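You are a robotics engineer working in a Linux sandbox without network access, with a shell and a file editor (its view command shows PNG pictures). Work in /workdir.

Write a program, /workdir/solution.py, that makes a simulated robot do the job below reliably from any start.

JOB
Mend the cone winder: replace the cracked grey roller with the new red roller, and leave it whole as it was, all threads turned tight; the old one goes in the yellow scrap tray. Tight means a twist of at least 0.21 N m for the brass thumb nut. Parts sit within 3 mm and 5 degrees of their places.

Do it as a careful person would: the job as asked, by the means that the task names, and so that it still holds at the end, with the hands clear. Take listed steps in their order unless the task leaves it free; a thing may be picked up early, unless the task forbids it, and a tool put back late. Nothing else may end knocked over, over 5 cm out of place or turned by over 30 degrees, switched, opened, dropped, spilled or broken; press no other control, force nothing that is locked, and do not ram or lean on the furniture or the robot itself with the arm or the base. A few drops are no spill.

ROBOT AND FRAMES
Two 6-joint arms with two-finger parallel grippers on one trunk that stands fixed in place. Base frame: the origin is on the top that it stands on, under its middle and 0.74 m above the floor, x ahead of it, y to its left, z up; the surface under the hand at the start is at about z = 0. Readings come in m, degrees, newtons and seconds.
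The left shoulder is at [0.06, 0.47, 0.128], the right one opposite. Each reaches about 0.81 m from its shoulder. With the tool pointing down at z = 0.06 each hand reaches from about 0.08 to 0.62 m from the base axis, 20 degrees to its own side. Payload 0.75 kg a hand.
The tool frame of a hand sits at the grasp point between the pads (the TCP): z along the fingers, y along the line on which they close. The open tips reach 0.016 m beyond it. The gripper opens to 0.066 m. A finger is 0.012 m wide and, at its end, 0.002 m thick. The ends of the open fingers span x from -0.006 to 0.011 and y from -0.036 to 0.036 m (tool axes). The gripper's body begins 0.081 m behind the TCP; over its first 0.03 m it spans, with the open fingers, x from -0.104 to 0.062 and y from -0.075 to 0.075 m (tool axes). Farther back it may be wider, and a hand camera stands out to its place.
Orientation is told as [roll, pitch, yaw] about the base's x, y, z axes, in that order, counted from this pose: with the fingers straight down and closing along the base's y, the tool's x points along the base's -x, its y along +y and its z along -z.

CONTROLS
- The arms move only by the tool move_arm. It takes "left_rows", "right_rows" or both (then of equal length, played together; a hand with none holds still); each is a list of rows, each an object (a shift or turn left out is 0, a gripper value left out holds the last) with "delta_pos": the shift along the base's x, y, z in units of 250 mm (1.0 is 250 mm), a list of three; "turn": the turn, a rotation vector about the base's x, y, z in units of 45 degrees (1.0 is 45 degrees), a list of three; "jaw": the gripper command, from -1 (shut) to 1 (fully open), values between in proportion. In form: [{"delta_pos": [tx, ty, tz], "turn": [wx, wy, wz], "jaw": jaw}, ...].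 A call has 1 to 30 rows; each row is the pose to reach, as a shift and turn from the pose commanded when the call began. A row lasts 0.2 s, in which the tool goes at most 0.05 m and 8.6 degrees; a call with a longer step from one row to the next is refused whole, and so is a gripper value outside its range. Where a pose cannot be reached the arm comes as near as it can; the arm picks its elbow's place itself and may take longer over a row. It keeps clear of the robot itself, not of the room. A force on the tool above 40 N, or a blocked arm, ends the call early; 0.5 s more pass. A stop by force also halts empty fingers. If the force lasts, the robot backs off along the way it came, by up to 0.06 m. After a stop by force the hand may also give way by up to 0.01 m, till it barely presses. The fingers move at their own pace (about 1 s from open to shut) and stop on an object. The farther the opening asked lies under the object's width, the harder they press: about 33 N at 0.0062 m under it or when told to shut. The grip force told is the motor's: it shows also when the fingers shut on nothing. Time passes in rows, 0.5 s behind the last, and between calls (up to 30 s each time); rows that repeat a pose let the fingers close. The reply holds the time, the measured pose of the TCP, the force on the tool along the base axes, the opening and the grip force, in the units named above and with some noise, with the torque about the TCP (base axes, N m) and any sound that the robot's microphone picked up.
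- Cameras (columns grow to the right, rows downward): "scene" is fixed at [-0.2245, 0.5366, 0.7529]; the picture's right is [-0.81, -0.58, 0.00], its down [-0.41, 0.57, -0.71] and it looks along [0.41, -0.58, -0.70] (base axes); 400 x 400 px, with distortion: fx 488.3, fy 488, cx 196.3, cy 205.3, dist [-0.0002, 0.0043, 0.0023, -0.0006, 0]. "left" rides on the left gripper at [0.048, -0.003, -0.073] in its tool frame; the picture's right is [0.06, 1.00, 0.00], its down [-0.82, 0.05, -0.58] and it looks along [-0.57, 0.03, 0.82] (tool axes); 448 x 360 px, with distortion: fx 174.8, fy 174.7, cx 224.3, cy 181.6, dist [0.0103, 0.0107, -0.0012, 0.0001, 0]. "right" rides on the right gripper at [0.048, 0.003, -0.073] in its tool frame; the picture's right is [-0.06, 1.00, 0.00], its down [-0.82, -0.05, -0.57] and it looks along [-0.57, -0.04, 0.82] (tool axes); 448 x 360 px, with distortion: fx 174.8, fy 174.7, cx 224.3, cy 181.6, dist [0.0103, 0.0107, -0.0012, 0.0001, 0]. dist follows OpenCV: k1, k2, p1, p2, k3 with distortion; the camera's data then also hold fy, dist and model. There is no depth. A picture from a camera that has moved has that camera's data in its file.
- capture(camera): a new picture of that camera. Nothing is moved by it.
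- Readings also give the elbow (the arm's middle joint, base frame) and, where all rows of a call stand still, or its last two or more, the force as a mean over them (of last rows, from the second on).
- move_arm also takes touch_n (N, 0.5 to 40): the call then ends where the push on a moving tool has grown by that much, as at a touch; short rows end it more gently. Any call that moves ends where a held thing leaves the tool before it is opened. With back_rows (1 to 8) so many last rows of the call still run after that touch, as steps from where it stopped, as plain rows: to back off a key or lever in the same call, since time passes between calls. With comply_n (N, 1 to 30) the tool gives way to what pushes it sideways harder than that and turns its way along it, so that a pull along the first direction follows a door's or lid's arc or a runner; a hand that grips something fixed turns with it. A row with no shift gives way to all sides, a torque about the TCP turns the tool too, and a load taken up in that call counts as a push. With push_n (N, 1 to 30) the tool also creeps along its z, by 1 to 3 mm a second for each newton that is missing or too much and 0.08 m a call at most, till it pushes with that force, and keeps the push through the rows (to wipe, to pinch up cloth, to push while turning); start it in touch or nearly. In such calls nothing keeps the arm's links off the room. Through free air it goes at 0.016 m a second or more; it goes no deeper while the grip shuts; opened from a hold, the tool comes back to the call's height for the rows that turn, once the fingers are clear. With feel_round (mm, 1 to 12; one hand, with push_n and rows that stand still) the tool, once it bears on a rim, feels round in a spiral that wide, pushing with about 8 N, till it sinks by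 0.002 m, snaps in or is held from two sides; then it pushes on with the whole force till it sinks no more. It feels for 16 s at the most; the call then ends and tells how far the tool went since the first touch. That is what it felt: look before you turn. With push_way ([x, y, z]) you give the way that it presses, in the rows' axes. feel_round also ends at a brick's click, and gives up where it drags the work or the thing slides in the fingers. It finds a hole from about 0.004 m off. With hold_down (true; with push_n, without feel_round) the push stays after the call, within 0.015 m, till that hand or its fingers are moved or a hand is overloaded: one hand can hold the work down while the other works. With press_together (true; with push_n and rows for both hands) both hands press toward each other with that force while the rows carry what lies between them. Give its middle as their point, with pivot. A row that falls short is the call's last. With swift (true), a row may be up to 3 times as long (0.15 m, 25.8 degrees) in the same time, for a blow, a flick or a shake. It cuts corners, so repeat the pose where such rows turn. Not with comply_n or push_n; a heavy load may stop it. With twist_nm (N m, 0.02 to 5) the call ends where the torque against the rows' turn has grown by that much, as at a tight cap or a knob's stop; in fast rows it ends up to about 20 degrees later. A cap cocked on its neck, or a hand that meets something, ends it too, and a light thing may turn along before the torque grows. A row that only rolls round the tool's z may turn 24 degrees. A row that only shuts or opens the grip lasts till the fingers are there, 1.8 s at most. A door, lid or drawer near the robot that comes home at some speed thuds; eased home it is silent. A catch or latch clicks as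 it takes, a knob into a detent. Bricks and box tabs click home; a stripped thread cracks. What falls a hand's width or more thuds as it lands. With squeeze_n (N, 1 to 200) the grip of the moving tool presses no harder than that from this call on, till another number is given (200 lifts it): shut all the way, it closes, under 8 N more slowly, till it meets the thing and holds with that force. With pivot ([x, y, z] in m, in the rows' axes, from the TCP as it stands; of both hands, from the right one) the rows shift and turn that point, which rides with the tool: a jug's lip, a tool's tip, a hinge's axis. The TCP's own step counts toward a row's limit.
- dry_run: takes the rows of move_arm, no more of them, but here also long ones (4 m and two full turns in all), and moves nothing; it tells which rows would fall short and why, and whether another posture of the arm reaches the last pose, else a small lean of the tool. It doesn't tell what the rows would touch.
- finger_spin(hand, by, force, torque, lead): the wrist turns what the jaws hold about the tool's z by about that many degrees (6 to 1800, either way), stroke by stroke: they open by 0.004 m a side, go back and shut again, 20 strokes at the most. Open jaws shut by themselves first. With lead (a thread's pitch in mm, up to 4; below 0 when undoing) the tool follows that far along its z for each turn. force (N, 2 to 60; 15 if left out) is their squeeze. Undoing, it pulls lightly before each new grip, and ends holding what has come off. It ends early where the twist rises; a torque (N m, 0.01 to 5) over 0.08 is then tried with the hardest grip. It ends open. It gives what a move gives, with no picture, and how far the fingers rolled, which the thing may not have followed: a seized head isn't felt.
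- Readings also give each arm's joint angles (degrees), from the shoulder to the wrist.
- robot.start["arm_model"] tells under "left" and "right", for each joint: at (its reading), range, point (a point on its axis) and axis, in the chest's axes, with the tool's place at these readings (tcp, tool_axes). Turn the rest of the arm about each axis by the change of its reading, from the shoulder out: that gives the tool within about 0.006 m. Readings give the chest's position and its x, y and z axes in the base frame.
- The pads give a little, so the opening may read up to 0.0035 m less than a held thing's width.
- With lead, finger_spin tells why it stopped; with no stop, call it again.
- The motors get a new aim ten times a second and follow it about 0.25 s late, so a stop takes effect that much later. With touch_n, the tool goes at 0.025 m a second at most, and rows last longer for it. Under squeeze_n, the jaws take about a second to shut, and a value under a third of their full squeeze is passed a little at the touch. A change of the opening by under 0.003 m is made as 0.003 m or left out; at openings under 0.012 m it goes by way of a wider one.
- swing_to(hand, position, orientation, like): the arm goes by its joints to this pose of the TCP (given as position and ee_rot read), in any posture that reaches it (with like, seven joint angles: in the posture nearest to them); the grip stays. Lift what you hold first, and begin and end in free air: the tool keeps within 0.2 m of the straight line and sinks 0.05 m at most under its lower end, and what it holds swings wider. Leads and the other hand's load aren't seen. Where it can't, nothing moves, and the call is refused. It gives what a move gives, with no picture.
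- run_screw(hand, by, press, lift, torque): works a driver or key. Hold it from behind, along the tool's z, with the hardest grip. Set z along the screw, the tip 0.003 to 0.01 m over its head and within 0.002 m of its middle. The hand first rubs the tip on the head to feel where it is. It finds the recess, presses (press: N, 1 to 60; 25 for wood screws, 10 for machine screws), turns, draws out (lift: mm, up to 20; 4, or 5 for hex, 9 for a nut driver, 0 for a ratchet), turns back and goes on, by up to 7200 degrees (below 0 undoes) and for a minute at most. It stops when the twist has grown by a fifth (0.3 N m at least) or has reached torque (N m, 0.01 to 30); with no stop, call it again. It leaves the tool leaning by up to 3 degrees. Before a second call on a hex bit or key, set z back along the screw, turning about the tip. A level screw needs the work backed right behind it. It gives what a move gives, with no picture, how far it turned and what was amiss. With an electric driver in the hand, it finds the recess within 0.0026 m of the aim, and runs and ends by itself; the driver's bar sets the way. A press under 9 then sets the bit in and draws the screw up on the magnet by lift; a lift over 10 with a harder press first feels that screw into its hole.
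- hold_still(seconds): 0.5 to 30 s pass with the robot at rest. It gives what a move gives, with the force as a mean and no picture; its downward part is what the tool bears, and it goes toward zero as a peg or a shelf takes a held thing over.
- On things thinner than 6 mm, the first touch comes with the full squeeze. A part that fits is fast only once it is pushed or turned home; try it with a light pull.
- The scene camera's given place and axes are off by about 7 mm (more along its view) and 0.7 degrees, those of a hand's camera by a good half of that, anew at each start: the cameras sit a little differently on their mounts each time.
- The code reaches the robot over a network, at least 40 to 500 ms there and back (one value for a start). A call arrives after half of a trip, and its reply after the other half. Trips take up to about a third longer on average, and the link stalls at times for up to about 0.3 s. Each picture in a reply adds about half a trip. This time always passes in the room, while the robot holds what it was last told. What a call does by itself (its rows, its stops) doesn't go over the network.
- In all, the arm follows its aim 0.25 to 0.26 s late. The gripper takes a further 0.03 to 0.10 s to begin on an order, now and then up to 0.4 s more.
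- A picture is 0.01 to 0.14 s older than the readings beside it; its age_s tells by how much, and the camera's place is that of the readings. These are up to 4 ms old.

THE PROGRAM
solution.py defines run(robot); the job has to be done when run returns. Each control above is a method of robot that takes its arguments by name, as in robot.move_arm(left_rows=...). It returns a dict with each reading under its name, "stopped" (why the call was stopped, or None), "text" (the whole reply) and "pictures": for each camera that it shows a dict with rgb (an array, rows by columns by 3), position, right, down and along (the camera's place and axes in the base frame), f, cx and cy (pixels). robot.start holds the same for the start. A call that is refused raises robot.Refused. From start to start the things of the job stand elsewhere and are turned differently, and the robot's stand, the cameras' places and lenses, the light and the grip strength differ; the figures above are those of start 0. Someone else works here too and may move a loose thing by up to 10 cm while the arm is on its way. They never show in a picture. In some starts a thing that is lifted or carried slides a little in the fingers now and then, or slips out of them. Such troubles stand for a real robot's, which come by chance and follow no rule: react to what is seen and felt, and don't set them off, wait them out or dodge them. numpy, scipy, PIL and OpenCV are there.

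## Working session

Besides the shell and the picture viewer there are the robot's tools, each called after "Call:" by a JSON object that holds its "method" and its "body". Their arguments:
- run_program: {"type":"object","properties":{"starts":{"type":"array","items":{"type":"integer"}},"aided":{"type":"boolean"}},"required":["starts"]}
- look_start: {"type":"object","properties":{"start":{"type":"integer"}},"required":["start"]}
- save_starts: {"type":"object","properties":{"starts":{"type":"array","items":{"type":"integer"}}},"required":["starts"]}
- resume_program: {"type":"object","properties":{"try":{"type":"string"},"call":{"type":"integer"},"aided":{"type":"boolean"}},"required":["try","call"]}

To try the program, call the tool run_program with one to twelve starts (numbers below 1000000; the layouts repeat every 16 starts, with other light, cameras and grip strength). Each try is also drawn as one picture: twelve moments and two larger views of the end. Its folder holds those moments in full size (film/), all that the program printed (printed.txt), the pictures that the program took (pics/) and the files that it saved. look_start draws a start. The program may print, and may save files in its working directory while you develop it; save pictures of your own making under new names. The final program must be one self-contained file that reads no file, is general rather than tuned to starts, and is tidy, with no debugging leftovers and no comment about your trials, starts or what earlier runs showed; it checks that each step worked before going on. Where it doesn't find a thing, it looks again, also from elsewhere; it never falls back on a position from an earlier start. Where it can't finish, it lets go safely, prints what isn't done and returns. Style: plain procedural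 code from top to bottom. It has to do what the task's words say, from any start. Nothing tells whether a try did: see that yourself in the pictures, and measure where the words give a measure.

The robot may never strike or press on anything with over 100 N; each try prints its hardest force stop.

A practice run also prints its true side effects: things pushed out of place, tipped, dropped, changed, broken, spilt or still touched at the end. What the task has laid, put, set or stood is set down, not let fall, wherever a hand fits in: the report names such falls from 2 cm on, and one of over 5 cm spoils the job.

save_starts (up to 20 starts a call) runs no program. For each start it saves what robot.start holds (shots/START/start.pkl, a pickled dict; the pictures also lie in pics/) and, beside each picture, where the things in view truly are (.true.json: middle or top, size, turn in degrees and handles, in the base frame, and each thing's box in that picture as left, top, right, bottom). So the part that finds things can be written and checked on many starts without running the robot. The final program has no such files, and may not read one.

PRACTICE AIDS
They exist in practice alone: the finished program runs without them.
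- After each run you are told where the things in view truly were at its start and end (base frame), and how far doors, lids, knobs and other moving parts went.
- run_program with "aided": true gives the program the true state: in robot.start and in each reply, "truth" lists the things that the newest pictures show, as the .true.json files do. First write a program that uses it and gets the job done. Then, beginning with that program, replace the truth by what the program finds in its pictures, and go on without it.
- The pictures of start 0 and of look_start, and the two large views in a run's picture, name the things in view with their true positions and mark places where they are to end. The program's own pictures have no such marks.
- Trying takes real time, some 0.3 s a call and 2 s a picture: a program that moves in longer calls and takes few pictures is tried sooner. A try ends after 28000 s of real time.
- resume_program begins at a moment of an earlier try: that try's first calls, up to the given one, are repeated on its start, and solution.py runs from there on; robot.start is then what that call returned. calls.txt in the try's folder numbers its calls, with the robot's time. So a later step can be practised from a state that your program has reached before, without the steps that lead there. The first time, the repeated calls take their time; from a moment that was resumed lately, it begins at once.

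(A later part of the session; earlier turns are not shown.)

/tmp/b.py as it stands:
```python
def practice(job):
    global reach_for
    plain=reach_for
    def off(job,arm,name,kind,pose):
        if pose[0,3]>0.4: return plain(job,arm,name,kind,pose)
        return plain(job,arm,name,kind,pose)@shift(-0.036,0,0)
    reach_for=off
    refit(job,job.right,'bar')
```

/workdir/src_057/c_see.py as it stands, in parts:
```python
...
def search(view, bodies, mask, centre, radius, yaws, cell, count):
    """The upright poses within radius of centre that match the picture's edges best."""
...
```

View /workdir/pics/m.png

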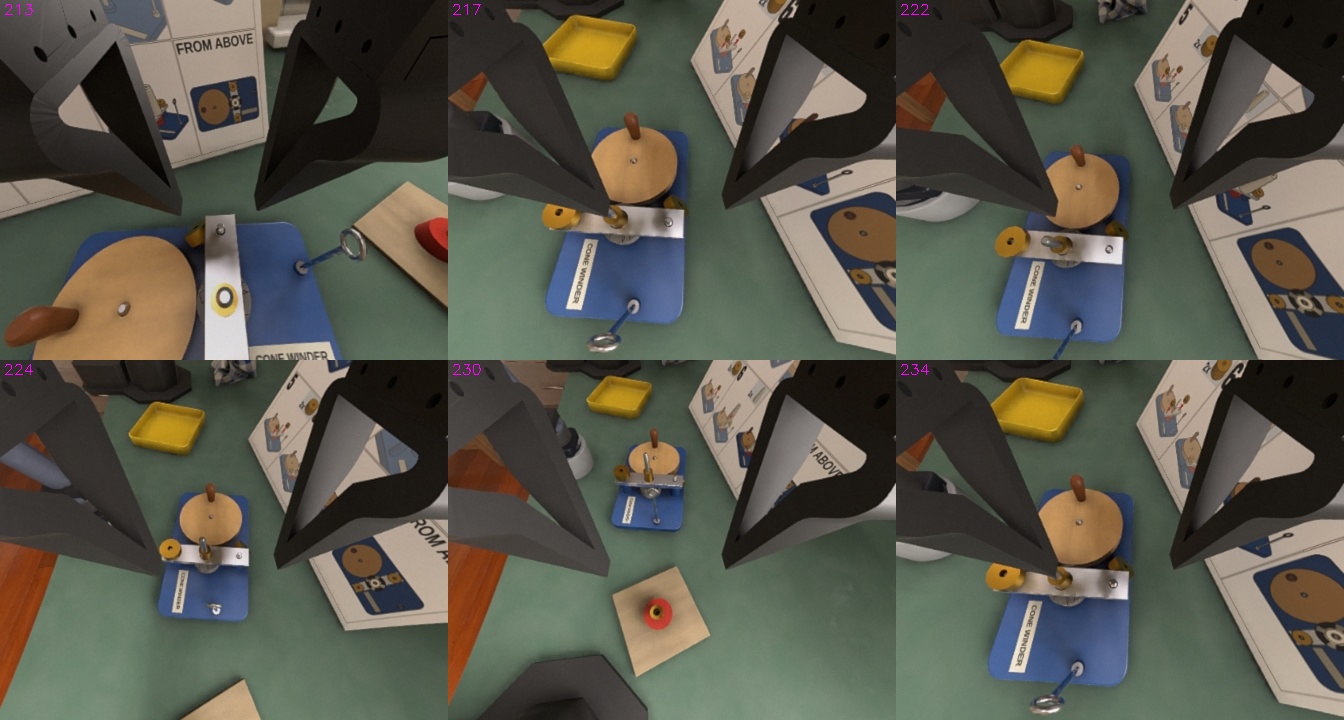

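```bash
cd /workdir; cat dev/resume.py dev/t/res.sh dev/t/faults.py dev/hooks.py mk.sh
```

```text
# resume.py RUN            -> lists states
# resume.py RUN IDX body.py -> builds solution.py that thaws that state and runs body(job)
import sys,pickle,base64,subprocess,zlib
run=sys.argv[1]
L=pickle.load(open('/workdir/runs/%s/log.pkl'%run,'rb'))
if len(sys.argv)==2:
    for i,(c,n,d) in enumerate(L[3]): print(i,c,n,d['right']['held'],d['left']['held'],list(d['fitted']))
    print('end',len(L[1]));sys.exit()
c,n,d=(len(L[1]),'end',L[4]) if sys.argv[2]=='end' else L[3][int(sys.argv[2])]
st={k:v for k,v in L[0].items()}
st['pictures']={k:{a:b for a,b in p.items() if a!='rgb'} for k,p in st['pictures'].items()}
blob=base64.b64encode(zlib.compress(pickle.dumps((d,st,c)))).decode()
body=open(sys.argv[3]).read()
open('/tmp/res.py','w').write('\n\n'+body+'''
def run(robot):
    import base64,zlib
    d,st,c=_pickle.loads(zlib.decompress(base64.b64decode(%r)))
    _J['start']=st;_LOG.extend([('skip',{},None)]*c)
    practice(_thaw(d,robot))
'''%blob)
subprocess.check_call(['./mk.sh','/tmp/res.py']);print('resume at call',c,n)
#!/bin/bash
# res.sh RUN IDX step side name
cat /workdir/dev/t/drop.py > /tmp/b.py
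cat >> /tmp/b.py <<X
def practice(job):
    again(job,$3,job.$4,'$5')
X
python3 /workdir/dev/resume.py $1 $2 /tmp/b.py


# test aid: lets go of a carried part at a random moment
_send0=send;_F={'rng':None,'n':{}}
_P={'core':0.04,'far nut':0.04,'near nut':0.04,'bar':0.04,'grey roller':0.05,'red roller':0.07}
def send(arm,path,plays,**k):
    if _F['rng'] is None: _F['rng']=np.random.default_rng(int(abs(arm.robot.start['pictures']['scene']['position'][0])*1e7)+len(_LOG))
    rng=_F['rng'];name=arm.held
    if name in _P and not (arm.tied and 'nut' in name) and holds(arm) and _F['n'].get(name,0)<1:
        length=np.linalg.norm(gap(arm.pose,true_pose(arm,path[-1]))[:3])
        if rng.random()<_P[name]*(0.12+length/0.06):
            _F['n'][name]=1;m=int(rng.integers(1,len(path)+1))
            _send0(arm,path[:m],plays[:m],**k)
            _say('!! DROP %s at %s'%(name,((arm.pose@arm.grip)[:3,3]*1e3).round()))
            set_jaw(arm,arm.width+0.008);set_jaw(arm,0)
            return False
    return _send0(arm,path,plays,**k)


# ======== development hooks (not part of the final program)
import pickle as _pickle, time as _time, traceback as _tb, copy as _copy
_LOG=[];_FITS=[];_STATES=[];_J={};_DEPTH=[0]
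class _Proxy:
    def __init__(s,r): s._r=r;s.start=r.start;s.Refused=r.Refused
    def __getattr__(s,n):
        f=getattr(s._r,n)
        def g(**k):
            try: r=f(**k)
            except s._r.Refused as e:
                print('REFUSED',n,e);_LOG.append((n,k,e.args));raise
            _LOG.append((n,k,r))
            extra=[l for l in r['text'].split('\n') if l and not l.startswith(('clock','left_','right_','chest','taken','stops so far')) and 'joints allow' not in l and 'stops so far' not in l]
            if (r.get('stopped') or extra) and n!='dry_run': _say('!! %s t=%s stopped=%s %s'%(n,r.get('clock'),r.get('stopped'),' | '.join(extra)[:300]))
            return r
        return g
np.set_printoptions(precision=2,suppress=True,linewidth=200)
_OUT=[]
def _say(s):
    line='%4d %s%s'%(len(_LOG),' '*_DEPTH[0],s);_OUT.append(line)
    if s.startswith(('XX','!!')) and 'torque grew' not in s and not ('out of reach' in s and sum('out of reach' in o for o in _OUT)>3): print(line[:150])
def fmt(e): return '[%s | %s]'%(' '.join('%.1f'%v for v in e[:3]*1e3),' '.join('%.1f'%v for v in e[3:]/DEG))
_fit=fit
def fit(view,bodies,guess,sigma,mask,*a,**k):
    f=_fit(view,bodies,guess,sigma,mask,*a,**k)
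    n=[i+1 for i,l in enumerate(_LOG) if l[0]=='capture' and any(p is view.picture for p in l[2]['pictures'].values())]
    found,_=match_edges(view,bodies,f.pose,mask,2);cam=inverse(f.pose)@view.camera
    _FITS.append(dict(call=n[0] if n else 0,uv=project(view,cam,found[:,:3]),miss=edge_misses(view,cam,found),share=f.share,count=f.count,pose=f.pose,guess=guess,camera=view.camera,tool=view.tool,width=view.width,nb=len(bodies),fitted=dict(_J['job'].fitted) if _J else None,sigma=sigma))
    return f
def _last(): F=_FITS[-1];return 'f%d %.2f/%d'%(len(_FITS)-1,F['share'],F['count'])
def _arm(a):
    r=a.reply;n=a.name
    return 'w %.1f F %s b %.1f Tz %.2f'%(a.width*1e3,np.round(r[n+'_contact_force']).astype(int),support(a),r[n+'_ft_torque'][2])
def _freeze(job):
    d={k:v for k,v in vars(job).items() if k not in('left','right')}
    for n in('left','right'): d[n]={k:v for k,v in vars(getattr(job,n)).items() if k not in('robot',)}
    return _copy.deepcopy(d)
def _wrap(name,after=None,head=False):
    if name not in globals(): return
    f=globals()[name]
    def g(*a,**k):
        if a and hasattr(a[0],'fitted'): _J['job']=a[0]
        if head:
            _say('%s %s'%(name,[x for x in a if isinstance(x,str)] or ''));_DEPTH[0]+=1
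            if _J: _STATES.append((len(_LOG),name,_freeze(_J['job'])))
        try: r=f(*a,**k)
        except Trouble as t:
            if not hasattr(t,'told'): t.told=1;_say('XX %s: %s'%(name,t))
            raise
        finally:
            if head: _DEPTH[0]-=1
        if after:
            s=after(r,*a,**k)
            if s: _say(s)
        return r
    g.__name__=name;globals()[name]=g
def _look(r,job,arm,*a,**k):
    s='look %s W %s'%(_last(),fmt(np.r_[arm.winder[:3,3],Rotation.from_matrix(arm.winder[:3,:3]).as_euler('xyz')]))
    if arm.held:
        F=_FITS[-2];s+=' held %.2f/%d grip %s seat %s'%(F['share'],F['count'],fmt(gap(np.eye(4),inverse(grip_on(arm.held))@arm.grip)),fmt(gap(np.eye(4),inverse(arm.winder@PARTS[arm.held].seat)@arm.pose@arm.grip)))
    return s
for _n in 'choose_spots screw_on lay_on_turning_spot close_in give_up take_off unscrew set_down take_from_table put_on run_down pass_tip draw_off locate retire tighten recover park scrap refit prepare'.split(): _wrap(_n,head=True)
_wrap('look',_look)
_wrap('slide',lambda r,arm,goal,point=(0,0,0),*a,**k:'slide %s %s %s'%(r,fmt(miss_at(arm.pose,goal,point)),_arm(arm)))
_wrap('settle',lambda r,arm,goal,point=(0,0,0),*a,**k:'settle %s %s'%(r,fmt(miss_at(arm.pose,goal,point))) if not r or len(a)<3 else None)
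_wrap('survey',lambda r,job,arm:'survey %s %s mount %s zeros %s shares %s'%(r,arm.name,fmt(arm.cal[:6]),arm.cal[6:12]/DEG,[round(F['share'],2) for F in _FITS[-8:]]))
_wrap('seat_offset',lambda r,job,arm,name,*a:'seat %s %s %s'%(name,_last(),r is not None and fmt(r)))
def _loose(r,job,arm,view,name,near,radius,*a):
    idx=[k for k,F in enumerate(_FITS) if F['call']==_FITS[-1]['call']]
    def tag(p):
        k=[k for k in idx if _FITS[k]['pose'] is p];return 'f%d %.2f/%d'%(k[0],_FITS[k[0]]['share'],_FITS[k[0]]['count']) if k else ''
    top=sorted(idx,key=lambda k:-_FITS[k]['share']*min(_FITS[k]['count'],30))[:2]
    return 'loose %s %s'%('; '.join('%s %s %d %s'%(k,(p[:3,3]*1e3).round().astype(int),round(yaw_of(p)/DEG),tag(p)) for k,p in r[:2]),'' if r else 'none, best '+str(['%s %s'%(tag(_FITS[k]['pose']),(_FITS[k]['pose'][:3,3]*1e3).round().astype(int)) for k in top]))
_wrap('see_loose',_loose)
_wrap('reach_for',lambda r,*a:'no reach' if r is None else 'reach yaw %.0f tilt %.0f'%(yaw_of(r)/DEG,np.arccos(min(1,-r[2,2]))/DEG) if abs(abs(yaw_of(r))-90*DEG)>5*DEG or r[2,2]>-0.99 else None)
_wrap('go_over',lambda r,job,arm,goal:'carried at %.0f'%(1e3*lowest(arm,arm.pose)) if arm.held else None)
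_wrap('choose_spots',lambda r,job,arm:'spots %s'%{k:v[:2,3] for k,v in job.spots.items()})
_wrap('check_place',lambda r,job,arm,name:'stands %s %s'%(_last(),fmt(gap(_FITS[-1]['guess'],_FITS[-1]['pose']))))
_wrap('dip',lambda r,arm,depth:'dip %.1f -> %s %s'%(depth*1e3,fmt(gap(np.eye(4),over_seat(arm))),_arm(arm)))
_wrap('nudge',lambda r,arm,goal,point=None,rise=None,**k:'step Tz %.2f w %.1f %s'%(arm.reply[arm.name+'_ft_torque'][2],arm.width*1e3,fmt(gap(np.eye(4),over_seat(arm)))) if arm.held and _STATES and _STATES[-1][1]=='tighten' else None)
def _roll(r,arm,by,**k):
    name=arm.held;rel=inverse(arm.winder@PARTS[name].seat)@arm.pose@grip_on(name)
    if abs(by)<10*DEG: return 'step Tz %.2f w %.1f'%(arm.reply[arm.name+'_ft_torque'][2],arm.width*1e3)
    return 'roll %s %s %s'%(r,fmt(gap(np.eye(4),rel)),_arm(arm))
_wrap('roll',_roll)
STEPS=[(t,globals().get(s.__name__,s),a,b) for t,s,a,b in STEPS]
def _thaw(d,robot):
    job=SimpleNamespace(**{'unsure':set(),'centres':{'core':np.zeros(2)},**d})
    for n in('left','right'): setattr(job,n,SimpleNamespace(robot=robot,**d[n]))
    _J['job']=job
    return job
_SENDS=[];_send=send
def send(arm,path,plays,**k):
    q0,p0=arm.q,arm.play.copy();r=_send(arm,path,plays,**k)
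    _SENDS.append((len(_LOG),arm.name,q0,path[-1],p0,plays[-1],arm.q,arm.effort,arm.tied,arm.width,support(arm),arm.pose));return r
_run=run
def run(robot):
    t=_time.process_time()
    try: _run(_Proxy(robot))
    except Exception as e: print('EXC',repr(e),[(f.name,f.lineno) for f in _tb.extract_tb(e.__traceback__) if f.name!='g'])
    finally:
        open('trace.txt','w').write('\n'.join(_OUT)+'\n')
        _pickle.dump((_J.get('start',robot.start),_LOG,_FITS,_STATES,_freeze(_J['job']) if _J else None,_SENDS),open('log.pkl','wb'));print('cpu',round(_time.process_time()-t,1),'calls',len(_LOG),'pics',sum(l[0]=='capture' for l in _LOG))
_wrap('see_grip',lambda r,arm,view:'grip %s %s %s'%(r,_last(),fmt(gap(np.eye(4),inverse(grip_on(arm.held))@arm.grip))) if not r or _FITS[-1]['sigma'] is not IN_HAND or _STATES[-1][1] in('close_in',) else None)
_wrap('lies_in',lambda r,*a:'in tray %s'%r)
#!/bin/bash
cat src/[a-z]_*.py "$@" dev/hooks.py > solution.py && python3 -m py_compile solution.py
```

```bash
cd /workdir; cat src/c_see.py src/e_cal.py
```

```text
# ---------------------------------------------------------------- outlines in pictures

def project(view, camera, points):
    pic = view.picture
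    local = (np.asarray(points) - camera[:3, 3]) @ camera[:3, :3]
    depth = np.maximum(local[..., 2], MM)
    x, y = np.clip(local[..., 0] / depth, -3, 3), np.clip(local[..., 1] / depth, -3, 3)
    k1, k2, p1, p2, k3 = pic["dist"]
    r = x * x + y * y
    gain = 1 + r * (k1 + r * (k2 + r * k3))
    return np.stack([pic["cx"] + pic["f"] * (x * gain + 2 * p1 * x * y + p2 * (r + 2 * x * x)),
                     pic["cy"] + pic["fy"] * (y * gain + p1 * (r + 2 * y * y) + 2 * p2 * x * y)], -1)


def sample(image, pixels, outside=None):
    pixels = pixels.astype(np.float32)
    border = cv2.BORDER_REPLICATE if outside is None else cv2.BORDER_CONSTANT
    return cv2.remap(image, pixels[..., 0], pixels[..., 1], cv2.INTER_LINEAR, borderMode=border,
                     borderValue=outside or 0)


def profiles(view, pixels, normals, steps):
    """The colours along each normal, averaged a little along the edge."""
    along = normals[:, ::-1] * [1, -1]
    line = steps[None, :, None] * normals[:, None]
    return sum(sample(view.image, (pixels + side * along)[:, None] + line) for side in (-1, 0, 1)) / 3


def find_edges(view, pixels, normals, tone, reach):
    """How far along each outward normal the tone ends, and how sharply."""
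    steps = np.arange(-reach - 3, reach + 3.01, 0.5)
    light = np.log(profiles(view, pixels, normals, steps) + 12)
    slope = 2 * ndimage.gaussian_filter1d(light, 1.6, axis=1, order=1, mode="nearest")
    if tone == ANY:
        slope = np.linalg.norm(slope - 0.6 * slope.mean(2, keepdims=True), axis=2)
    else:
        slope = -slope @ np.array(tone)
    best = np.argmax(slope * np.exp(-0.5 * (steps / (1.2 * reach)) ** 2) * (np.abs(steps) <= reach), axis=1)
    offset, strength = steps[best], slope[np.arange(len(best)), best]
    for _ in range(2):
        colours = profiles(view, pixels + offset[:, None] * normals, normals, np.arange(-2.5, 2.51, 0.5)) ** 2.2
        outer = colours[:, -2:].mean(1)
        contrast = colours[:, :2].mean(1) - outer
        cover = ((colours[:, 2:-2] - outer[:, None]) * contrast[:, None]).sum((1, 2))
        offset = offset + np.clip(0.5 * cover / ((contrast ** 2).sum(1) + 1e-6) - 1.75, -0.6, 0.6)
    return offset, strength


def corners_of(*bodies):
    return np.vstack([ring for body in bodies for ring in (body.low, body.high)])


def footprint(corners):
    """The outermost of these corners as seen from above, counter-clockwise."""
    return cv2.convexHull(np.float32(corners[:, :2]))[:, 0].astype(float)


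def segments(body, eye):
    """The pairs of corners that make up a convex body's outline from this eye."""
    low, high = body.low, body.high
    n = len(low)
    i = np.arange(n)
    j = (i + 1) % n
    up = high.mean(0) - low.mean(0)
    side = (np.cross(low[j] - low, high - low) * (eye - low)).sum(1) > 0
    top, bottom = up @ (eye - high[0]) > 0, up @ (eye - low[0]) < 0
    kinds = {"t": np.c_[i + n, j + n][side != top], "b": np.c_[i, j][side != bottom],
             "s": np.c_[j, j + n][side != side[j]]}
    return np.vstack([kinds[kind] for kind in body.edges])


def outline(view, camera, body):
    """Evenly spread points of the body's outline, their pixels and outward normals."""
    corners = corners_of(body)
    seen = project(view, camera, corners)
    pairs = segments(body, camera[:3, 3])
    lengths = np.clip(np.linalg.norm(seen[pairs[:, 1]] - seen[pairs[:, 0]], axis=1), 1e-6, 500)
    ends = np.r_[0, np.cumsum(lengths)]
    marks = np.arange(1.25, ends[-1], 2.5)
    k = np.searchsorted(ends, marks) - 1
    a, b = corners[pairs[k, 0]], corners[pairs[k, 1]]
    points = a + (b - a) * ((marks - ends[k]) / lengths[k])[:, None]
    pixels, normals = edge_normals(view, camera, points, b - a)
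    inward = ((pixels - project(view, camera, corners.mean(0))) * normals).sum(1) < 0
    normals[inward] *= -1
    return points, pixels, normals


def edge_normals(view, camera, points, tangents):
    pixels = project(view, camera, points)
    normals = (project(view, camera, points + 1e-4 * tangents) - pixels)[:, ::-1] * [-1, 1]
    return pixels, normals / (np.linalg.norm(normals, axis=1)[:, None] + 1e-12)


def cover(mask, view, camera, corners, margin=2):
    hull = cv2.convexHull(np.round(project(view, camera, corners)).astype(np.int32))
    cv2.fillConvexPoly(mask, hull, 1)
    if margin:
        cv2.polylines(mask, [hull], True, 1, 2 * margin + 1)


def hidden(view, things=(), margin=2):
    """The pixels that the fingers, the picture's rim and these (bodies, pose) pairs hide."""
    mask = np.ones(view.image.shape[:2], np.uint8)
    mask[3:-3, 3:-3] = 0
    if view.tool is not None:
        for corners in finger_hulls(view.width):
            cover(mask, view, view.camera, apply(view.tool, corners), margin)
    for bodies, pose in things:
        for body in bodies:
            cover(mask, view, view.camera, apply(pose, corners_of(body)), margin)
    return mask


def hues_of(view):
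    """Each pixel's hue: the logarithms of red over green and of green over blue."""
    return -np.diff(np.log(cv2.GaussianBlur(view.image, (0, 0), 0.6) + 10))


def of_hue(view, hue):
    """The pixels that have this hue, or one that glare has paled."""
    hues, hue = hues_of(view), np.array(hue)
    depth = np.clip(hues @ hue / (hue @ hue), np.interp(view.image.max(2), [130, 240], [0.8, 0.3]), 1.1)
    return np.linalg.norm(hues - depth[..., None] * hue, axis=2) < 0.15 + 0.1 * depth * np.hypot(*hue)


def silhouette(view):
    """The view with all that isn't green table made plain light, which hides glints and shadows."""
    hues = hues_of(view)
    table = np.median(hues[(hues[..., 0] < -0.05) & (hues[..., 1] > 0)], axis=0)
    light = np.interp(np.linalg.norm(hues - table, axis=2), [0.13, 0.27], [100, 200])
    light = cv2.GaussianBlur(cv2.morphologyEx(np.float32(light), cv2.MORPH_CLOSE, np.ones((3, 3))), (0, 0), 0.7)
    return SimpleNamespace(**{**vars(view), "image": np.dstack([light] * 3)})


def filled_share(view, bodies, pose, mask, pixels):
    """How much of what shows of the bodies is made up of these pixels."""
    inside = np.zeros_like(mask)
    for body in bodies:
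        cover(inside, view, view.camera, apply(pose, corners_of(body)), 0)
    inside = inside > mask
    return (inside & pixels).sum() / max(inside.sum(), 1)


def is_free(mask, pixels):
    index = np.clip(np.round(pixels).astype(int), 0, [mask.shape[1] - 1, mask.shape[0] - 1])
    return mask[index[..., 1], index[..., 0]] == 0


def match_edges(view, bodies, pose, mask, reach):
    """Pairs the visible outlines of the bodies, listed front to back, with edges of the picture."""
    camera = inverse(pose) @ view.camera
    mask = mask.copy()
    found = [np.zeros((0, 8))]
    for body in bodies:
        if body.tone is not None and reach <= body.reach:
            points, pixels, normals = outline(view, camera, body)
            free = is_free(mask, pixels)
            if free.any():
                points, pixels, normals = points[free], pixels[free], normals[free]
                offset, strength = find_edges(view, pixels, normals, body.tone, reach)
                found.append(np.c_[points, pixels + offset[:, None] * normals, normals, strength > 0.025])
        if body.hides:
            cover(mask, view, camera, corners_of(body))
    found = np.vstack(found)
    return found[found[:, 7] > 0, :7], len(found)


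def edge_misses(view, camera, found):
    return ((project(view, camera, found[:, :3]) - found[:, 3:5]) * found[:, 5:7]).sum(1)


def fit(view, bodies, guess, sigma, mask, reaches, pivot=0.0):
    """Fits a thing's pose to the picture; sigma tells how far it may shift and turn about a point up its own axis."""
    def pose_at(y):
        return guess @ shift(0, 0, pivot) @ twist(y) @ shift(0, 0, -pivot)

    x, info, good, count = np.zeros(6), np.zeros((6, 6)), 0, 0
    for reach in reaches:
        found, count = match_edges(view, bodies, pose_at(x), mask, reach)
        if len(found) < 8:
            return SimpleNamespace(pose=guess, info=np.zeros((6, 6)), share=0.0, count=0)
        noise = max(1.0, reach / 2)

        def misses(y):
            return edge_misses(view, inverse(pose_at(y)) @ view.camera, found) / noise

        x, info = solve(misses, x, sigma, soft=0.45, rounds=2)
        good = int((np.abs(misses(x)) * noise < 0.7).sum())
    return SimpleNamespace(pose=pose_at(x), info=info, share=good / count, count=good)


def plane_pixels(view, xs, ys, height):
    return project(view, view.camera, np.stack(np.meshgrid(xs, ys, [height], indexing="ij"), -1)[:, :, 0])


def edge_map(view, mask, xs, ys, height, tone):
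    """The directions of the edges on a level plane: signed for a tone, else as doubled angles."""
    pixels = plane_pixels(view, xs, ys, height)
    light = cv2.GaussianBlur(np.log(sample(view.image, pixels) + 12), (0, 0), 1.2)
    dx, dy = np.gradient(light, axis=(0, 1))
    if tone == ANY:
        dx, dy = [d - 0.6 * d.mean(2, keepdims=True) for d in (dx, dy)]
        edges = ((dx + 1j * dy) ** 2).sum(2) / ((dx ** 2 + dy ** 2).sum(2) + 0.025 ** 2)
    else:
        edges = -(dx + 1j * dy) @ np.array(tone)
        edges /= np.hypot(np.abs(edges), 0.03)
    return edges * is_free(mask, pixels)


def level_rings(body):
    """The level rings that stand for a body in a search."""
    if np.ptp(body.high[:, 2]) > MM:
        ring = footprint(corners_of(body))
        return [np.c_[ring, np.full(len(ring), corners_of(body)[:, 2].mean())]]
    return [body.high, body.low] if body.high[0, 2] - body.low[0, 2] > 0.03 else [body.high]


def ring_marks(ring, cell):
    """Evenly spread points of a level ring and its outward normals, as complex numbers."""
    corners = np.r_[ring, ring[:1]] @ [1, 1j, 0]
    ends = np.r_[0, np.cumsum(np.abs(np.diff(corners)))]
    marks = np.arange(cell / 2, ends[-1], cell)
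    sides = np.diff(corners)[np.searchsorted(ends, marks) - 1]
    return np.interp(marks, ends, corners), -1j * sides / np.abs(sides)


def search(view, bodies, mask, centre, radius, yaws, cell, count):
    """The upright poses within radius of centre that match the picture's edges best."""
    outlined = [b for b in bodies if b.tone is not None and b.reach > 5]
    half = int(np.hypot(*corners_of(*outlined)[:, :2].T).max() / cell) + 2
    steps = np.arange(-half - int(radius / cell), half + int(radius / cell) + 1) * cell
    xs, ys = centre[0] + steps, centre[1] + steps
    scores = np.zeros((len(yaws), len(steps) - 2 * half, len(steps) - 2 * half))
    for body in outlined:
        for ring in level_rings(body):
            edges = edge_map(view, mask, xs, ys, centre[2] + ring[0, 2], body.tone)
            points, normals = ring_marks(ring, cell)
            for score, spin in zip(scores, np.exp(1j * np.array(yaws))):
                pattern = np.zeros((2 * half + 1, 2 * half + 1), complex)
                index = np.round(points * spin / cell) + half * (1 + 1j)
                np.add.at(pattern, (index.real.astype(int), index.imag.astype(int)),
                          (normals * spin) ** (2 if body.tone == ANY else 1))
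                for part in (np.real, np.imag):
                    score += cv2.matchTemplate(np.float32(part(edges)), np.float32(part(pattern)), cv2.TM_CCORR)
    poses = []
    for _ in range(count):
        k, i, j = np.unravel_index(scores.argmax(), scores.shape)
        poses.append(flat(xs[i + half], ys[j + half], yaws[k], centre[2]))
        scores[:, max(i - 5, 0):i + 6, max(j - 5, 0):j + 6] = -np.inf
    return poses


# ---------------------------------------------------------------- calibration

def fit_fingers(arm, views):
    """Finds where the camera sits on the hand from the fingers' edges; gives that and its information."""
    steps = np.arange(-13, 13.1, 1.0) * MM
    grid = np.stack(np.meshgrid(steps, steps, steps), -1).reshape(-1, 3)
    score = -0.02 * (grid ** 2).sum(1) / (8 * MM) ** 2
    for view in views:
        points, tangents = finger_edges(view.width)
        normals = edge_normals(view, arm.mount, points, tangents)[1]
        light = cv2.GaussianBlur(np.log(view.image.mean(2) + 20), (0, 0), 1.2)
        pixels = project(view, arm.mount, points[None] - grid[:, None])
        slope = sum(sample(cv2.Sobel(light, -1, 1 - k, k), pixels) * normals[:, k] for k in (0, 1))
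        score += np.clip(slope / 0.4, -0.3, 1).mean(1) / len(views)
    x = np.r_[grid[score.argmax()], 0, 0, 0]
    for reach in (3, 2, 2):
        founds = []
        for view in views:
            points, tangents = finger_edges(view.width)
            pixels, normals = edge_normals(view, moved(arm.mount, x), points, tangents)
            offset, strength = find_edges(view, pixels, normals, DARK, reach)
            keep = (strength > 0.06) & (np.abs(pixels - [224, 180]) < [218, 174]).all(1)
            founds.append(np.c_[points, pixels + offset[:, None] * normals, normals][keep])

        def misses(y):
            each = [edge_misses(v, moved(arm.mount, y), found) for v, found in zip(views, founds)]
            return np.concatenate(each) / np.sqrt(len(views))

        x, info = solve(misses, x, CAL_SIGMA[:6], soft=0.4 / np.sqrt(len(views)), rounds=2)
    return x, info


def calibrate(arm, views, fits, fingers):
    """Solves for the arm's calibration from sightings of the winder; gives the winder's pose and each misfit."""
    slack = np.diag(np.r_[[0.4 * MM] * 3, [0.12 * DEG] * 3] ** 2)
    sights = []
    for view, found in zip(views, fits):
        seen = inverse(view.camera) @ found.pose
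        spread = np.linalg.inv(found.info + np.eye(6)) + slack
        sights.append((view, seen, np.linalg.cholesky(np.linalg.inv(spread)).T))
    mount, mount_info = fingers
    mount_root = np.linalg.cholesky(np.linalg.inv(
        np.linalg.inv(mount_info + np.eye(6)) + np.diag(np.r_[[0.5 * MM] * 3, [0.2 * DEG] * 3] ** 2))).T

    def misses(x):
        out = [mount_root @ (x[:6] - mount)]
        for view, seen, root in sights:
            camera = forward(arm, view.q + bend(x, view.torque))[0] @ true_mount(arm, x)
            out.append(root @ gap(np.eye(4), inverse(flat(*x[18:])) @ camera @ seen))
        return np.concatenate(out)

    rough = [*fits[-1].pose[:2, 3], yaw_of(fits[-1].pose)]
    x = np.r_[mount, arm.cal[6:], rough]
    sigma, mean = np.r_[CAL_SIGMA, 1, 1, 1], np.r_[CAL_MEAN, rough]
    x = solve(misses, x, sigma, mean, rounds=2)[0]
    x = solve(misses, x, sigma, mean, soft=3, rounds=2)[0]
    arm.cal = x[:18]
    arm.pose = true_pose(arm, arm.q)
    return flat(*x[18:]), np.linalg.norm(misses(x).reshape(-1, 6), axis=1)
```

```bash
cd /workdir; awk '$1>=660 && $1<=800' runs/062_start55/trace.txt | cut -c1-200
```

```text
 665    settle True [0.2 0.4 -1.5 | 0.4 -0.2 0.0]
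 666    dip 11.5 -> [-0.1 -1.5 17.2 | -2.7 -0.0 0.0] w 25.2 F [ -3 -10  -1] b 0.0 Tz -0.06
 667    look f341 0.93/299 W [165.6 -143.3 0.6 | -0.0 0.3 -109.1] held 0.85/200 grip [-1.4 -0.0 -0.2 | 0.9 0.2 -0.4] seat [0.1 -1.3 17.4 | -2.7 -0.1 -0.0]
 667   pass_tip 
 668    dip -4.6 -> [0.2 -1.5 19.4 | -2.7 -0.1 0.2] w 25.2 F [ 0  2 -9] b -1.0 Tz -0.03
 669    look f343 0.92/294 W [165.7 -143.3 0.7 | -0.0 0.3 -109.1] held 0.83/195 grip [-1.3 -0.0 -0.1 | 0.9 0.3 -0.4] seat [0.1 -1.5 19.4 | -2.6 -0.0 0.2]
 677    settle True [0.3 0.2 0.3 | -0.4 0.1 -0.3]
 678    dip 9.7 -> [0.1 -1.3 12.6 | -1.0 0.1 0.6] w 25.2 F [ 0 -2  6] b 2.4 Tz 0.13
 679    look f345 0.92/303 W [165.8 -143.3 0.4 | -0.1 0.2 -109.1] held 0.84/194 grip [-1.8 -0.0 0.3 | 1.0 5.7 -0.1] seat [-0.6 -1.4 13.3 | -0.9 5.4 0.8]
 679   pass_tip 
 680    slide True [0.2 -0.1 -0.7 | 0.1 -0.1 -0.0] w 25.2 F [2 4 3] b 0.0 Tz -0.09
 681    look f347 0.74/260 W [165.7 -143.2 0.6 | -0.2 -0.1 -109.3] held 0.77/177 grip [-1.8 -0.1 0.4 | 0.9 8.1 0.1] seat [-0.2 -0.8 12.6 | 0.0 2.4 0.4]
 686    settle True [-0.2 0.1 -1.0 | -0.4 -0.0 -0.3]
 687    dip 11.0 -> [0.5 -0.7 7.7 | -0.6 -0.0 0.2] w 25.2 F [-1 -6 17] b 15.1 Tz 0.01
 688    grip True f350 0.69/158 [-1.8 -0.1 0.8 | 0.9 8.1 0.0]
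 688    look f351 0.64/201 W [165.6 -143.0 0.7 | -0.3 -0.2 -109.5] held 0.69/158 grip [-1.8 -0.1 0.8 | 0.9 8.1 0.0] seat [0.5 -0.9 8.0 | -0.6 -0.2 0.4]
 689    dip -4.0 -> [0.5 -0.7 10.6 | -0.4 -0.1 0.5] w 25.2 F [ 1  9 -4] b 0.0 Tz 0.02
 690    grip True f354 0.67/150 [-1.6 -0.1 0.9 | 0.9 10.3 0.1]
 690    look f355 0.63/211 W [165.5 -142.8 0.8 | -0.2 -0.2 -109.5] held 0.67/150 grip [-1.6 -0.1 0.9 | 0.9 10.3 0.1] seat [0.9 -0.8 10.6 | -0.5 2.2 0.5]
 690    XX pass_tip: the bar has shifted in the fingers
 690 recover ['bar']
 690  draw_off 
 698   slide True [-0.6 0.8 -0.9 | 0.1 0.0 -0.2] w 25.2 F [ 0  0 -8] b 0.0 Tz 0.05
 699   look f357 0.92/276 W [165.5 -143.5 0.3 | 0.0 0.3 -109.1] held 0.78/175 grip [-1.7 -0.1 0.1 | 0.9 10.2 -0.0] seat [1.7 0.0 71.4 | -1.1 2.2 0.3]
 700  carried at 110
 701  look f359 1.00/234 W [165.7 -143.4 0.3 | 0.1 0.2 -109.1] held 0.84/189 grip [-1.7 -0.1 -0.1 | 0.9 10.0 -0.1] seat [-0.9 -0.1 79.7 | 0.4 9.8 -0.2]
 701 refit ['bar']
 702  lay_on_turning_spot ['bar']
 702   set_down ['bar']
 704    carried at 33
 706    grip True f363 0.63/142 [-1.6 -0.0 0.0 | 1.0 10.2 0.2]
 710    slide False [-0.5 -0.6 -9.0 | -0.1 0.6 0.2] w 25.2 F [-14   5   6] b 4.7 Tz -0.01
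 712  take_from_table ['bar']
 712   locate ['bar']
 712    close_in ['bar']
 715     loose bar [ 516 -605   -1] 89 f365 1.00/148; bar [ 516 -605   -1] 89 f364 1.00/148 
 718     loose bar [ 516 -604    0] 89 f370 0.99/191; bar [ 516 -604    0] 89 f371 0.99/191 
 721     loose bar [ 516 -605    0] 89 f377 0.96/218; bar [ 516 -605    0] 89 f376 0.96/216 
 727   slide True [-0.6 -0.1 -0.9 | 0.2 0.7 0.1] w 40.7 F [ 9 -3  1] b 0.0 Tz 0.04
 729   settle True [-0.2 -0.1 -0.7 | 0.2 0.7 0.0]
 732  grip True f384 0.75/173 [-0.1 -0.3 -1.0 | 0.7 0.3 -0.1]
 732  put_on 
 735   carried at 110
 736   look f386 1.00/251 W [165.9 -143.3 0.4 | 0.1 0.2 -109.1] held 0.85/195 grip [-0.1 -0.0 -1.2 | 0.7 -0.3 -0.1] seat [0.6 0.6 69.3 | -0.8 -0.1 -0.1]
 736   pass_tip 
 742    slide True [-1.1 0.4 -0.6 | -0.2 0.1 0.1] w 25.2 F [2 5 4] b 0.0 Tz 0.03
 743    look f388 0.97/311 W [165.7 -143.2 0.3 | -0.0 0.3 -109.1] held 0.83/190 grip [-0.2 -0.0 -1.2 | 0.7 -0.3 -0.1] seat [1.0 -0.4 30.7 | 0.1 -0.2 -0.1]
 748    settle True [0.3 -0.1 1.1 | -0.5 0.1 -0.0]
 749    dip 8.9 -> [0.2 -1.4 19.1 | -0.8 -0.1 -0.0] w 25.2 F [-2 -5  3] b 0.5 Tz 0.02
 750    look f390 0.95/315 W [165.8 -143.4 0.5 | -0.0 0.3 -109.1] held 0.88/203 grip [-0.1 -0.0 -1.3 | 0.7 -0.3 -0.1] seat [0.1 -1.4 18.8 | -0.6 -0.1 -0.1]
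 750   pass_tip 
 751    dip -3.2 -> [0.1 -1.5 20.4 | -0.5 -0.2 -0.1] w 25.2 F [ 2  3 -9] b -1.0 Tz -0.02
 752    look f392 0.95/315 W [165.7 -143.4 0.6 | -0.1 0.3 -109.1] held 0.87/201 grip [-0.2 -0.0 -1.2 | 0.8 -0.2 -0.1] seat [0.1 -1.3 20.4 | -0.5 -0.2 -0.1]
 754    settle True [0.1 -0.2 -0.0 | 0.4 -0.2 0.2]
 755    dip 10.0 -> [-0.1 -1.1 13.0 | -1.7 -0.1 -0.6] w 25.2 F [ 0 -3  7] b 2.5 Tz -0.10
 756    look f394 0.93/305 W [165.8 -143.3 0.3 | -0.0 0.2 -109.1] held 0.82/193 grip [0.4 -0.1 -0.5 | 0.9 -5.6 -0.7] seat [0.4 -1.3 13.9 | -1.6 -5.5 -1.0]
 756   pass_tip 
 757    slide True [-0.1 -0.1 -0.2 | 1.0 0.1 0.0] w 25.2 F [1 6 3] b 0.0 Tz 0.06
 758    look f396 1.00/333 W [165.8 -143.5 0.6 | 0.0 0.3 -109.1] held 0.85/200 grip [0.4 -0.0 -0.8 | 0.9 -7.9 -0.8] seat [0.1 -0.2 11.6 | -0.9 -2.6 -0.2]
 760    settle True [-0.1 -0.3 -0.8 | 0.5 -0.3 0.1]
 761    dip 10.8 -> [-0.3 -0.5 7.3 | -1.6 0.1 -0.2] w 25.2 F [-3 -9 12] b 11.8 Tz -0.02
 762    look f398 1.00/329 W [165.8 -143.4 0.5 | 0.1 0.3 -109.1] held 0.89/210 grip [0.4 -0.0 -0.9 | 1.0 -9.0 -0.7] seat [-0.2 -0.6 7.3 | -1.5 -0.9 -0.0]
 763    dip -4.7 -> [-0.3 -0.4 10.2 | -1.3 -1.1 -0.2] w 25.2 F [ 2  4 -8] b -1.2 Tz -0.07
 764    look f400 1.00/328 W [165.7 -143.3 0.5 | 0.0 0.3 -109.1] held 0.84/194 grip [0.7 0.0 -0.1 | 1.0 -13.5 -0.7] seat [0.2 -0.3 11.0 | -1.2 -5.7 -0.1]
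 764    XX pass_tip: the bar has shifted in the fingers
 764 recover ['bar']
 764  draw_off 
 772   slide True [0.3 0.2 -1.4 | 0.2 0.2 0.4] w 25.2 F [ 1  2 -8] b -0.8 Tz -0.04
 773   look f402 0.99/213 W [165.6 -143.3 0.5 | 0.2 0.2 -109.1] held 0.88/203 grip [0.8 -0.0 -0.5 | 1.1 -13.1 -0.7] seat [0.4 -0.5 75.5 | -1.1 -5.3 -0.5]
 774  carried at 106
 775  look f404 1.00/248 W [165.8 -143.2 -0.0 | 0.1 0.2 -109.1] held 0.82/190 grip [0.9 0.0 0.0 | 1.1 -12.7 -0.5] seat [0.1 0.3 80.6 | 0.5 -13.0 -0.8]
 775 refit ['bar']
 776  lay_on_turning_spot ['bar']
 776   set_down ['bar']
 778    carried at 34
 784    slide False [-0.5 0.4 -9.5 | 0.2 0.6 -0.1] w 25.2 F [11 -1  5] b 3.1 Tz -0.10
 786  take_from_table ['bar']
 786   locate ['bar']
 786    close_in ['bar']
 789     loose bar [ 516 -605    0] 90 f408 1.00/150; bar [ 516 -605    0] 90 f407 1.00/150 
 792     loose bar [ 516 -605    0] 90 f413 0.99/186; bar [ 516 -605    0] 90 f414 0.99/186 
 795     loose bar [ 516 -605    0] 90 f419 0.96/219; bar [ 516 -605    0] 90 f420 0.96/219 
 800   slide True [-0.1 -0.2 1.5 | -0.1 0.0 0.0] w 41.4 F [2 0 6] b 0.0 Tz -0.02
```

```bash
cd /workdir; cat dev/dips.sh; python3 - <<'E'
import re,glob,collections,numpy as np
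S=collections.defaultdict(list)
for r in sorted(glob.glob('runs/057_*')+glob.glob('runs/06[12]_*')):
    L=open(r+'/trace.txt').read().split('\n')
    part=None;k=0;cur=None
    for l in L:
        m=re.search(r"(refit|screw_on) \['(.*)'\]",l)
        if m: part=m.group(2)
        if 'put_on' in l and 'XX' not in l: k=0
        if re.search(r'pass_tip $',l):
            k+=1;cur=dict(run=r[5:],dips=[],pre=None);S[part,k].append(cur)
        m=re.search(r'dip (\d+\.\d) -> \[(.*?)\]',l)
        if m and cur is not None: cur['dips'].append([float(x) for x in m.group(2).replace('|','').split()])
for k,v in S.items():
    n=[len(c['dips']) for c in v]
    d=np.array([c['dips'][0] for c in v if c['dips']])
    print(k,len(v),collections.Counter(n),'first dip mean',d.mean(0).round(1) if len(d) else '', 'sd',d.std(0).round(1) if len(d) else '')
E
```

```text
#!/bin/bash
for r in "$@"; do echo -n "${r#runs/} "; awk '/^ *[0-9]+ (refit|screw_on)/{n=substr($3,3,4); printf "| %s ",n} /dip [0-9]/{printf "%s%s ", $7, ($(NF-2)>5?"!":"")} END{print ""}' $r/trace.txt | cut -c1-400; done
('red roller', 1) 28 Counter({1: 26, 3: 1, 2: 1}) first dip mean [ 0.  -0.1 75.5  0.3  1.2 -0. ] sd [0.7 0.6 2.9 0.3 0.4 0.2]
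('bar', 1) 28 Counter({1: 22, 3: 3, 6: 2, 5: 1}) first dip mean [-0.3 -1.1 20.  -1.   0.3  0. ] sd [0.6 0.7 2.8 0.4 0.3 0.2]
('bar', 2) 28 Counter({1: 27, 2: 1}) first dip mean [-0.4 -1.  11.3 -1.2  0.4 -0.1] sd [0.6 0.4 1.4 0.4 0.4 0.2]
('bar', 3) 28 Counter({1: 24, 2: 2, 3: 2}) first dip mean [-0.1 -1.   3.  -1.3  0.4 -0.1] sd [0.8 0.3 2.8 0.4 0.4 0.2]
('far nut', 1) 26 Counter({1: 20, 2: 5, 3: 1}) first dip mean [ 0.1 -0.2  6.3 -0.5  0.2 -0. ] sd [0.5 0.6 1.6 0.4 0.3 0.2]
('near nut', 1) 26 Counter({1: 19, 2: 5, 3: 2}) first dip mean [-0.5 -0.5  6.5 -0.6  0.1  0. ] sd [0.7 0.9 1.8 0.5 0.2 0.2]
('core', 1) 27 Counter({1: 27}) first dip mean [-0.5  0.  36.5  0.3  1.5  0. ] sd [1.  0.9 1.8 0.4 0.5 0.2]
('core', 2) 27 Counter({1: 15, 2: 7, 7: 1, 16: 1, 3: 1, 8: 1, 4: 1}) first dip mean [-0.3  0.   5.9  0.2  0.8  0. ] sd [1.  0.8 3.9 0.3 0.7 0.2]
```

```bash
cd /workdir; for r in runs/057_* runs/06[12]_*; do echo -n "${r#runs/} "; awk '/refit \[.core/{on=1} on&&/dip [0-9]/{printf "(%s %s %s%s) ", substr($5,2),$6,$7, ($(NF-2)>5?"!":"")} on&&/XX/{printf "XX "} END{print ""}' $r/trace.txt | cut -c1-420; done
```

```text
057_start32 (-1.0 0.3 32.0) (-0.9 0.0 0.6) 
057_start33 (1.3 -0.3 38.0) (0.6 -1.1 9.3!) (-0.5 -0.5 4.4) 
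057_start34 (-0.4 0.8 34.3) (-0.5 -0.3 5.1) 
057_start35 (-0.7 -0.0 33.8) (0.7 -0.3 10.7!) (-0.5 0.1 11.3!) (-0.7 -0.4 11.6!) (-0.8 -0.1 11.1!) (-1.1 0.0 11.2!) (-1.1 -0.7 11.1!) (-4.0 0.3 4.1) XX 
057_start36 (0.8 0.8 34.1) (-0.4 -0.6 11.0!) (0.7 -0.7 11.2!) (-0.3 -0.6 10.8!) (-0.6 -0.6 11.0!) (-0.4 -0.6 10.8!) (-0.4 -0.2 11.1!) (-0.9 -1.0 11.6!) (-1.0 -0.6 12.0!) (-1.1 -0.4 11.1!) (-1.6 -0.4 11.3!) (-0.2 -2.4 16.1!) (-1.7 -2.3 16.0!) (-0.9 -2.0 15.8!) (-1.0 -1.9 15.8!) (-2.0 -1.8 15.7!) (-1.1 -1.8 16.0!) XX XX XX (-0.9 0.1 34.2) (-0.5 -0.5 1.9) 
057_start37 (-0.0 -0.5 35.2) (-0.2 -1.8 9.2!) (-0.5 -1.0 4.0) 
057_start38 (-0.8 -1.1 36.4) (-0.7 0.1 4.2) 
057_start39 (-2.7 0.1 34.4) (-1.5 -0.4 4.7) 
061_start22 (0.9 0.8 38.7) (1.6 0.7 9.8!) (1.7 0.5 9.7!) (0.4 0.7 3.9) 
061_start35 (0.1 -0.7 36.2) (0.1 0.3 3.1) 
061_start36 (-1.6 -0.5 38.2) (1.4 -0.2 11.3!) (-1.1 -0.6 5.7) 
061_start40 (-1.1 1.2 36.8) (-0.9 1.5 0.9) 
061_start41 (1.1 -0.1 38.0) (-0.7 0.1 2.8) 
061_start42 (-1.4 -1.7 35.6) (0.3 -0.6 9.4!) (-0.4 -0.5 4.6) 
061_start43 (-0.2 -0.1 37.0) (0.6 -0.1 9.5!) (1.1 -0.2 9.1!) (0.3 0.0 9.1) (1.0 -0.0 9.2) (1.8 -0.3 9.5!) (0.5 -0.3 9.5) (0.4 -0.3 9.4) (0.4 0.1 4.8) 
061_start44 (0.4 -0.9 37.0) (0.1 -0.5 2.5) 
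062_start45 
062_start46 
062_start47 (-2.0 0.6 39.4) (-1.6 1.6 9.7!) (-1.6 1.6 4.8) 
062_start48 (-0.4 0.3 38.3) (-0.9 0.9 1.5) 
062_start49 (-1.8 0.7 37.3) (-2.0 1.1 2.3) 
062_start50 (-0.5 0.6 36.8) (-1.3 0.3 2.6) 
062_start51 (-0.9 -1.2 35.9) (0.4 -0.3 10.6!) (-1.4 -0.1 1.4) 
062_start52 (0.1 2.6 37.9) (-0.4 1.1 2.7) 
062_start53 (-1.2 0.7 37.2) (-1.2 0.6 0.9) 
062_start54 (0.3 -0.1 38.3) (0.9 -0.1 10.2!) (-0.6 -0.2 4.1) 
062_start55 (-0.3 -0.5 36.4) (-2.3 -0.6 3.3) 
062_start56 (0.0 -1.4 39.4) (0.8 -0.6 10.0!) (0.4 -1.1 10.2!) (-0.4 -1.0 10.5!) (-1.1 -0.6 3.5) 
```

```bash
cd /workdir; rm -rf src_062; cp -r src src_062; cat dev/ed.py; cat dev/t/drop.py; cat dev/loose1.py; python3 dev/resume.py 062_start45 | head -30; python3 dev/resume.py 062_start46 | sed -n 10,30p
```

```text
def sub(path, old, new, count=1):
    s=open('/workdir/src/'+path).read()
    assert s.count(old)==count, (path, old, s.count(old))
    open('/workdir/src/'+path,'w').write(s.replace(old,new))
def between(path, a, b, new):
    s=open('/workdir/src/'+path).read()
    assert s.count(a)==1, (a, s.count(a))
    i=s.index(a); j=s.index(b,i+1)
    open('/workdir/src/'+path,'w').write(s[:i]+new+s[j:])
def drop_at(job,arm,name,x,y,yaw,lean,h):
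    fetch(job,arm,name)
    goal=at_height(arm,shift(x,y,0.1)@down(yaw*DEG,lean*DEG),h)
    go_over(job,arm,goal);move(arm,goal)
    set_jaw(arm,OPEN);arm.robot.hold_still(seconds=1.5)
    print('dropped',name,x,y,yaw,lean,h,len(_LOG))
def again(job,step,arm,name):
    for attempt in range(2):
        try:
            recover(job,arm,name);step(job,arm,name);print('OK',name,len(_LOG));return True
        except (Trouble,arm.robot.Refused) as t: print('Trouble',t)
    return False
# loose1.py RUN name side call... : see_loose again on saved close looks
exec(open('/workdir/dev/lib.py').read())
import time
L=pickle.load(open('runs/%s/log.pkl'%sys.argv[1],'rb'));LOG,FS,ST=L[1:4];name,side=sys.argv[2:4]
for c in map(int,sys.argv[4:]):
    F=[F for F in FS if F['call']==c][0];v=view_of(LOG,F);d=[s for s in ST if s[0]<=c][-1][2]
    job=SimpleNamespace(**{**d,'unsure':{name}});arm=SimpleNamespace(**d[side]);t=time.time()
    r=see_loose(job,arm,v,name,F['guess'],0.024,0.5,15)
    print(c,'%.1fs'%(time.time()-t),['%s %s tilt %.0f %.2f/%d'%(k,(p[:3,3]*1e3).round(),np.arccos(min(1,p[2,2]))/DEG,*(lambda f:(f.share,f.count))(fit(v,FORMS[k].shape,p,KNOWN/9,hidden(v),(2,)))) for k,p in r[:3]])
0 0 prepare None None ['core', 'far nut', 'near nut', 'bar', 'grey roller']
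1 0 retire None None ['core', 'far nut', 'near nut', 'bar', 'grey roller']
2 24 choose_spots None None ['core', 'far nut', 'near nut', 'bar', 'grey roller']
3 28 park None None ['core', 'far nut', 'near nut', 'bar', 'grey roller']
4 28 take_off None None ['core', 'far nut', 'near nut', 'bar', 'grey roller']
5 43 draw_off core None ['core', 'far nut', 'near nut', 'bar', 'grey roller']
6 53 set_down core None ['far nut', 'near nut', 'bar', 'grey roller']
7 55 recover core None ['far nut', 'near nut', 'bar', 'grey roller']
8 56 park None None ['far nut', 'near nut', 'bar', 'grey roller']
9 56 take_from_table None None ['far nut', 'near nut', 'bar', 'grey roller']
10 56 locate None None ['far nut', 'near nut', 'bar', 'grey roller']
11 56 close_in None None ['far nut', 'near nut', 'bar', 'grey roller']
12 61 close_in None None ['far nut', 'near nut', 'bar', 'grey roller']
13 69 close_in None None ['far nut', 'near nut', 'bar', 'grey roller']
14 86 recover None None ['far nut', 'near nut', 'bar', 'grey roller']
15 90 park None None ['far nut', 'near nut', 'bar', 'grey roller']
16 90 take_from_table None None ['far nut', 'near nut', 'bar', 'grey roller']
17 90 locate None None ['far nut', 'near nut', 'bar', 'grey roller']
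18 90 close_in None None ['far nut', 'near nut', 'bar', 'grey roller']
19 95 close_in None None ['far nut', 'near nut', 'bar', 'grey roller']
20 97 close_in None None ['far nut', 'near nut', 'bar', 'grey roller']
21 105 close_in None None ['far nut', 'near nut', 'bar', 'grey roller']
22 122 recover None None ['far nut', 'near nut', 'bar', 'grey roller']
23 126 park None None ['far nut', 'near nut', 'bar', 'grey roller']
24 126 take_from_table None None ['far nut', 'near nut', 'bar', 'grey roller']
25 126 locate None None ['far nut', 'near nut', 'bar', 'grey roller']
26 126 close_in None None ['far nut', 'near nut', 'bar', 'grey roller']
27 131 close_in None None ['far nut', 'near nut', 'bar', 'grey roller']
28 133 close_in None None ['far nut', 'near nut', 'bar', 'grey roller']
29 141 close_in None None ['far nut', 'near nut', 'bar', 'grey roller']
9 203 draw_off far nut None ['far nut', 'near nut', 'bar', 'grey roller']
10 208 set_down far nut None ['near nut', 'bar', 'grey roller']
11 209 recover far nut None ['near nut', 'bar', 'grey roller']
12 215 park None None ['near nut', 'bar', 'grey roller']
13 215 take_from_table None None ['near nut', 'bar', 'grey roller']
14 215 locate None None ['near nut', 'bar', 'grey roller']
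15 215 close_in None None ['near nut', 'bar', 'grey roller']
16 220 close_in None None ['near nut', 'bar', 'grey roller']
17 226 close_in None None ['near nut', 'bar', 'grey roller']
18 232 recover None None ['near nut', 'bar', 'grey roller']
19 232 park None None ['near nut', 'bar', 'grey roller']
20 232 take_from_table None None ['near nut', 'bar', 'grey roller']
21 232 locate None None ['near nut', 'bar', 'grey roller']
22 232 close_in None None ['near nut', 'bar', 'grey roller']
23 237 close_in None None ['near nut', 'bar', 'grey roller']
24 243 close_in None None ['near nut', 'bar', 'grey roller']
25 249 recover None None ['near nut', 'bar', 'grey roller']
26 249 park None None ['near nut', 'bar', 'grey roller']
27 249 take_from_table None None ['near nut', 'bar', 'grey roller']
28 249 locate None None ['near nut', 'bar', 'grey roller']
29 249 close_in None None ['near nut', 'bar', 'grey roller']
```

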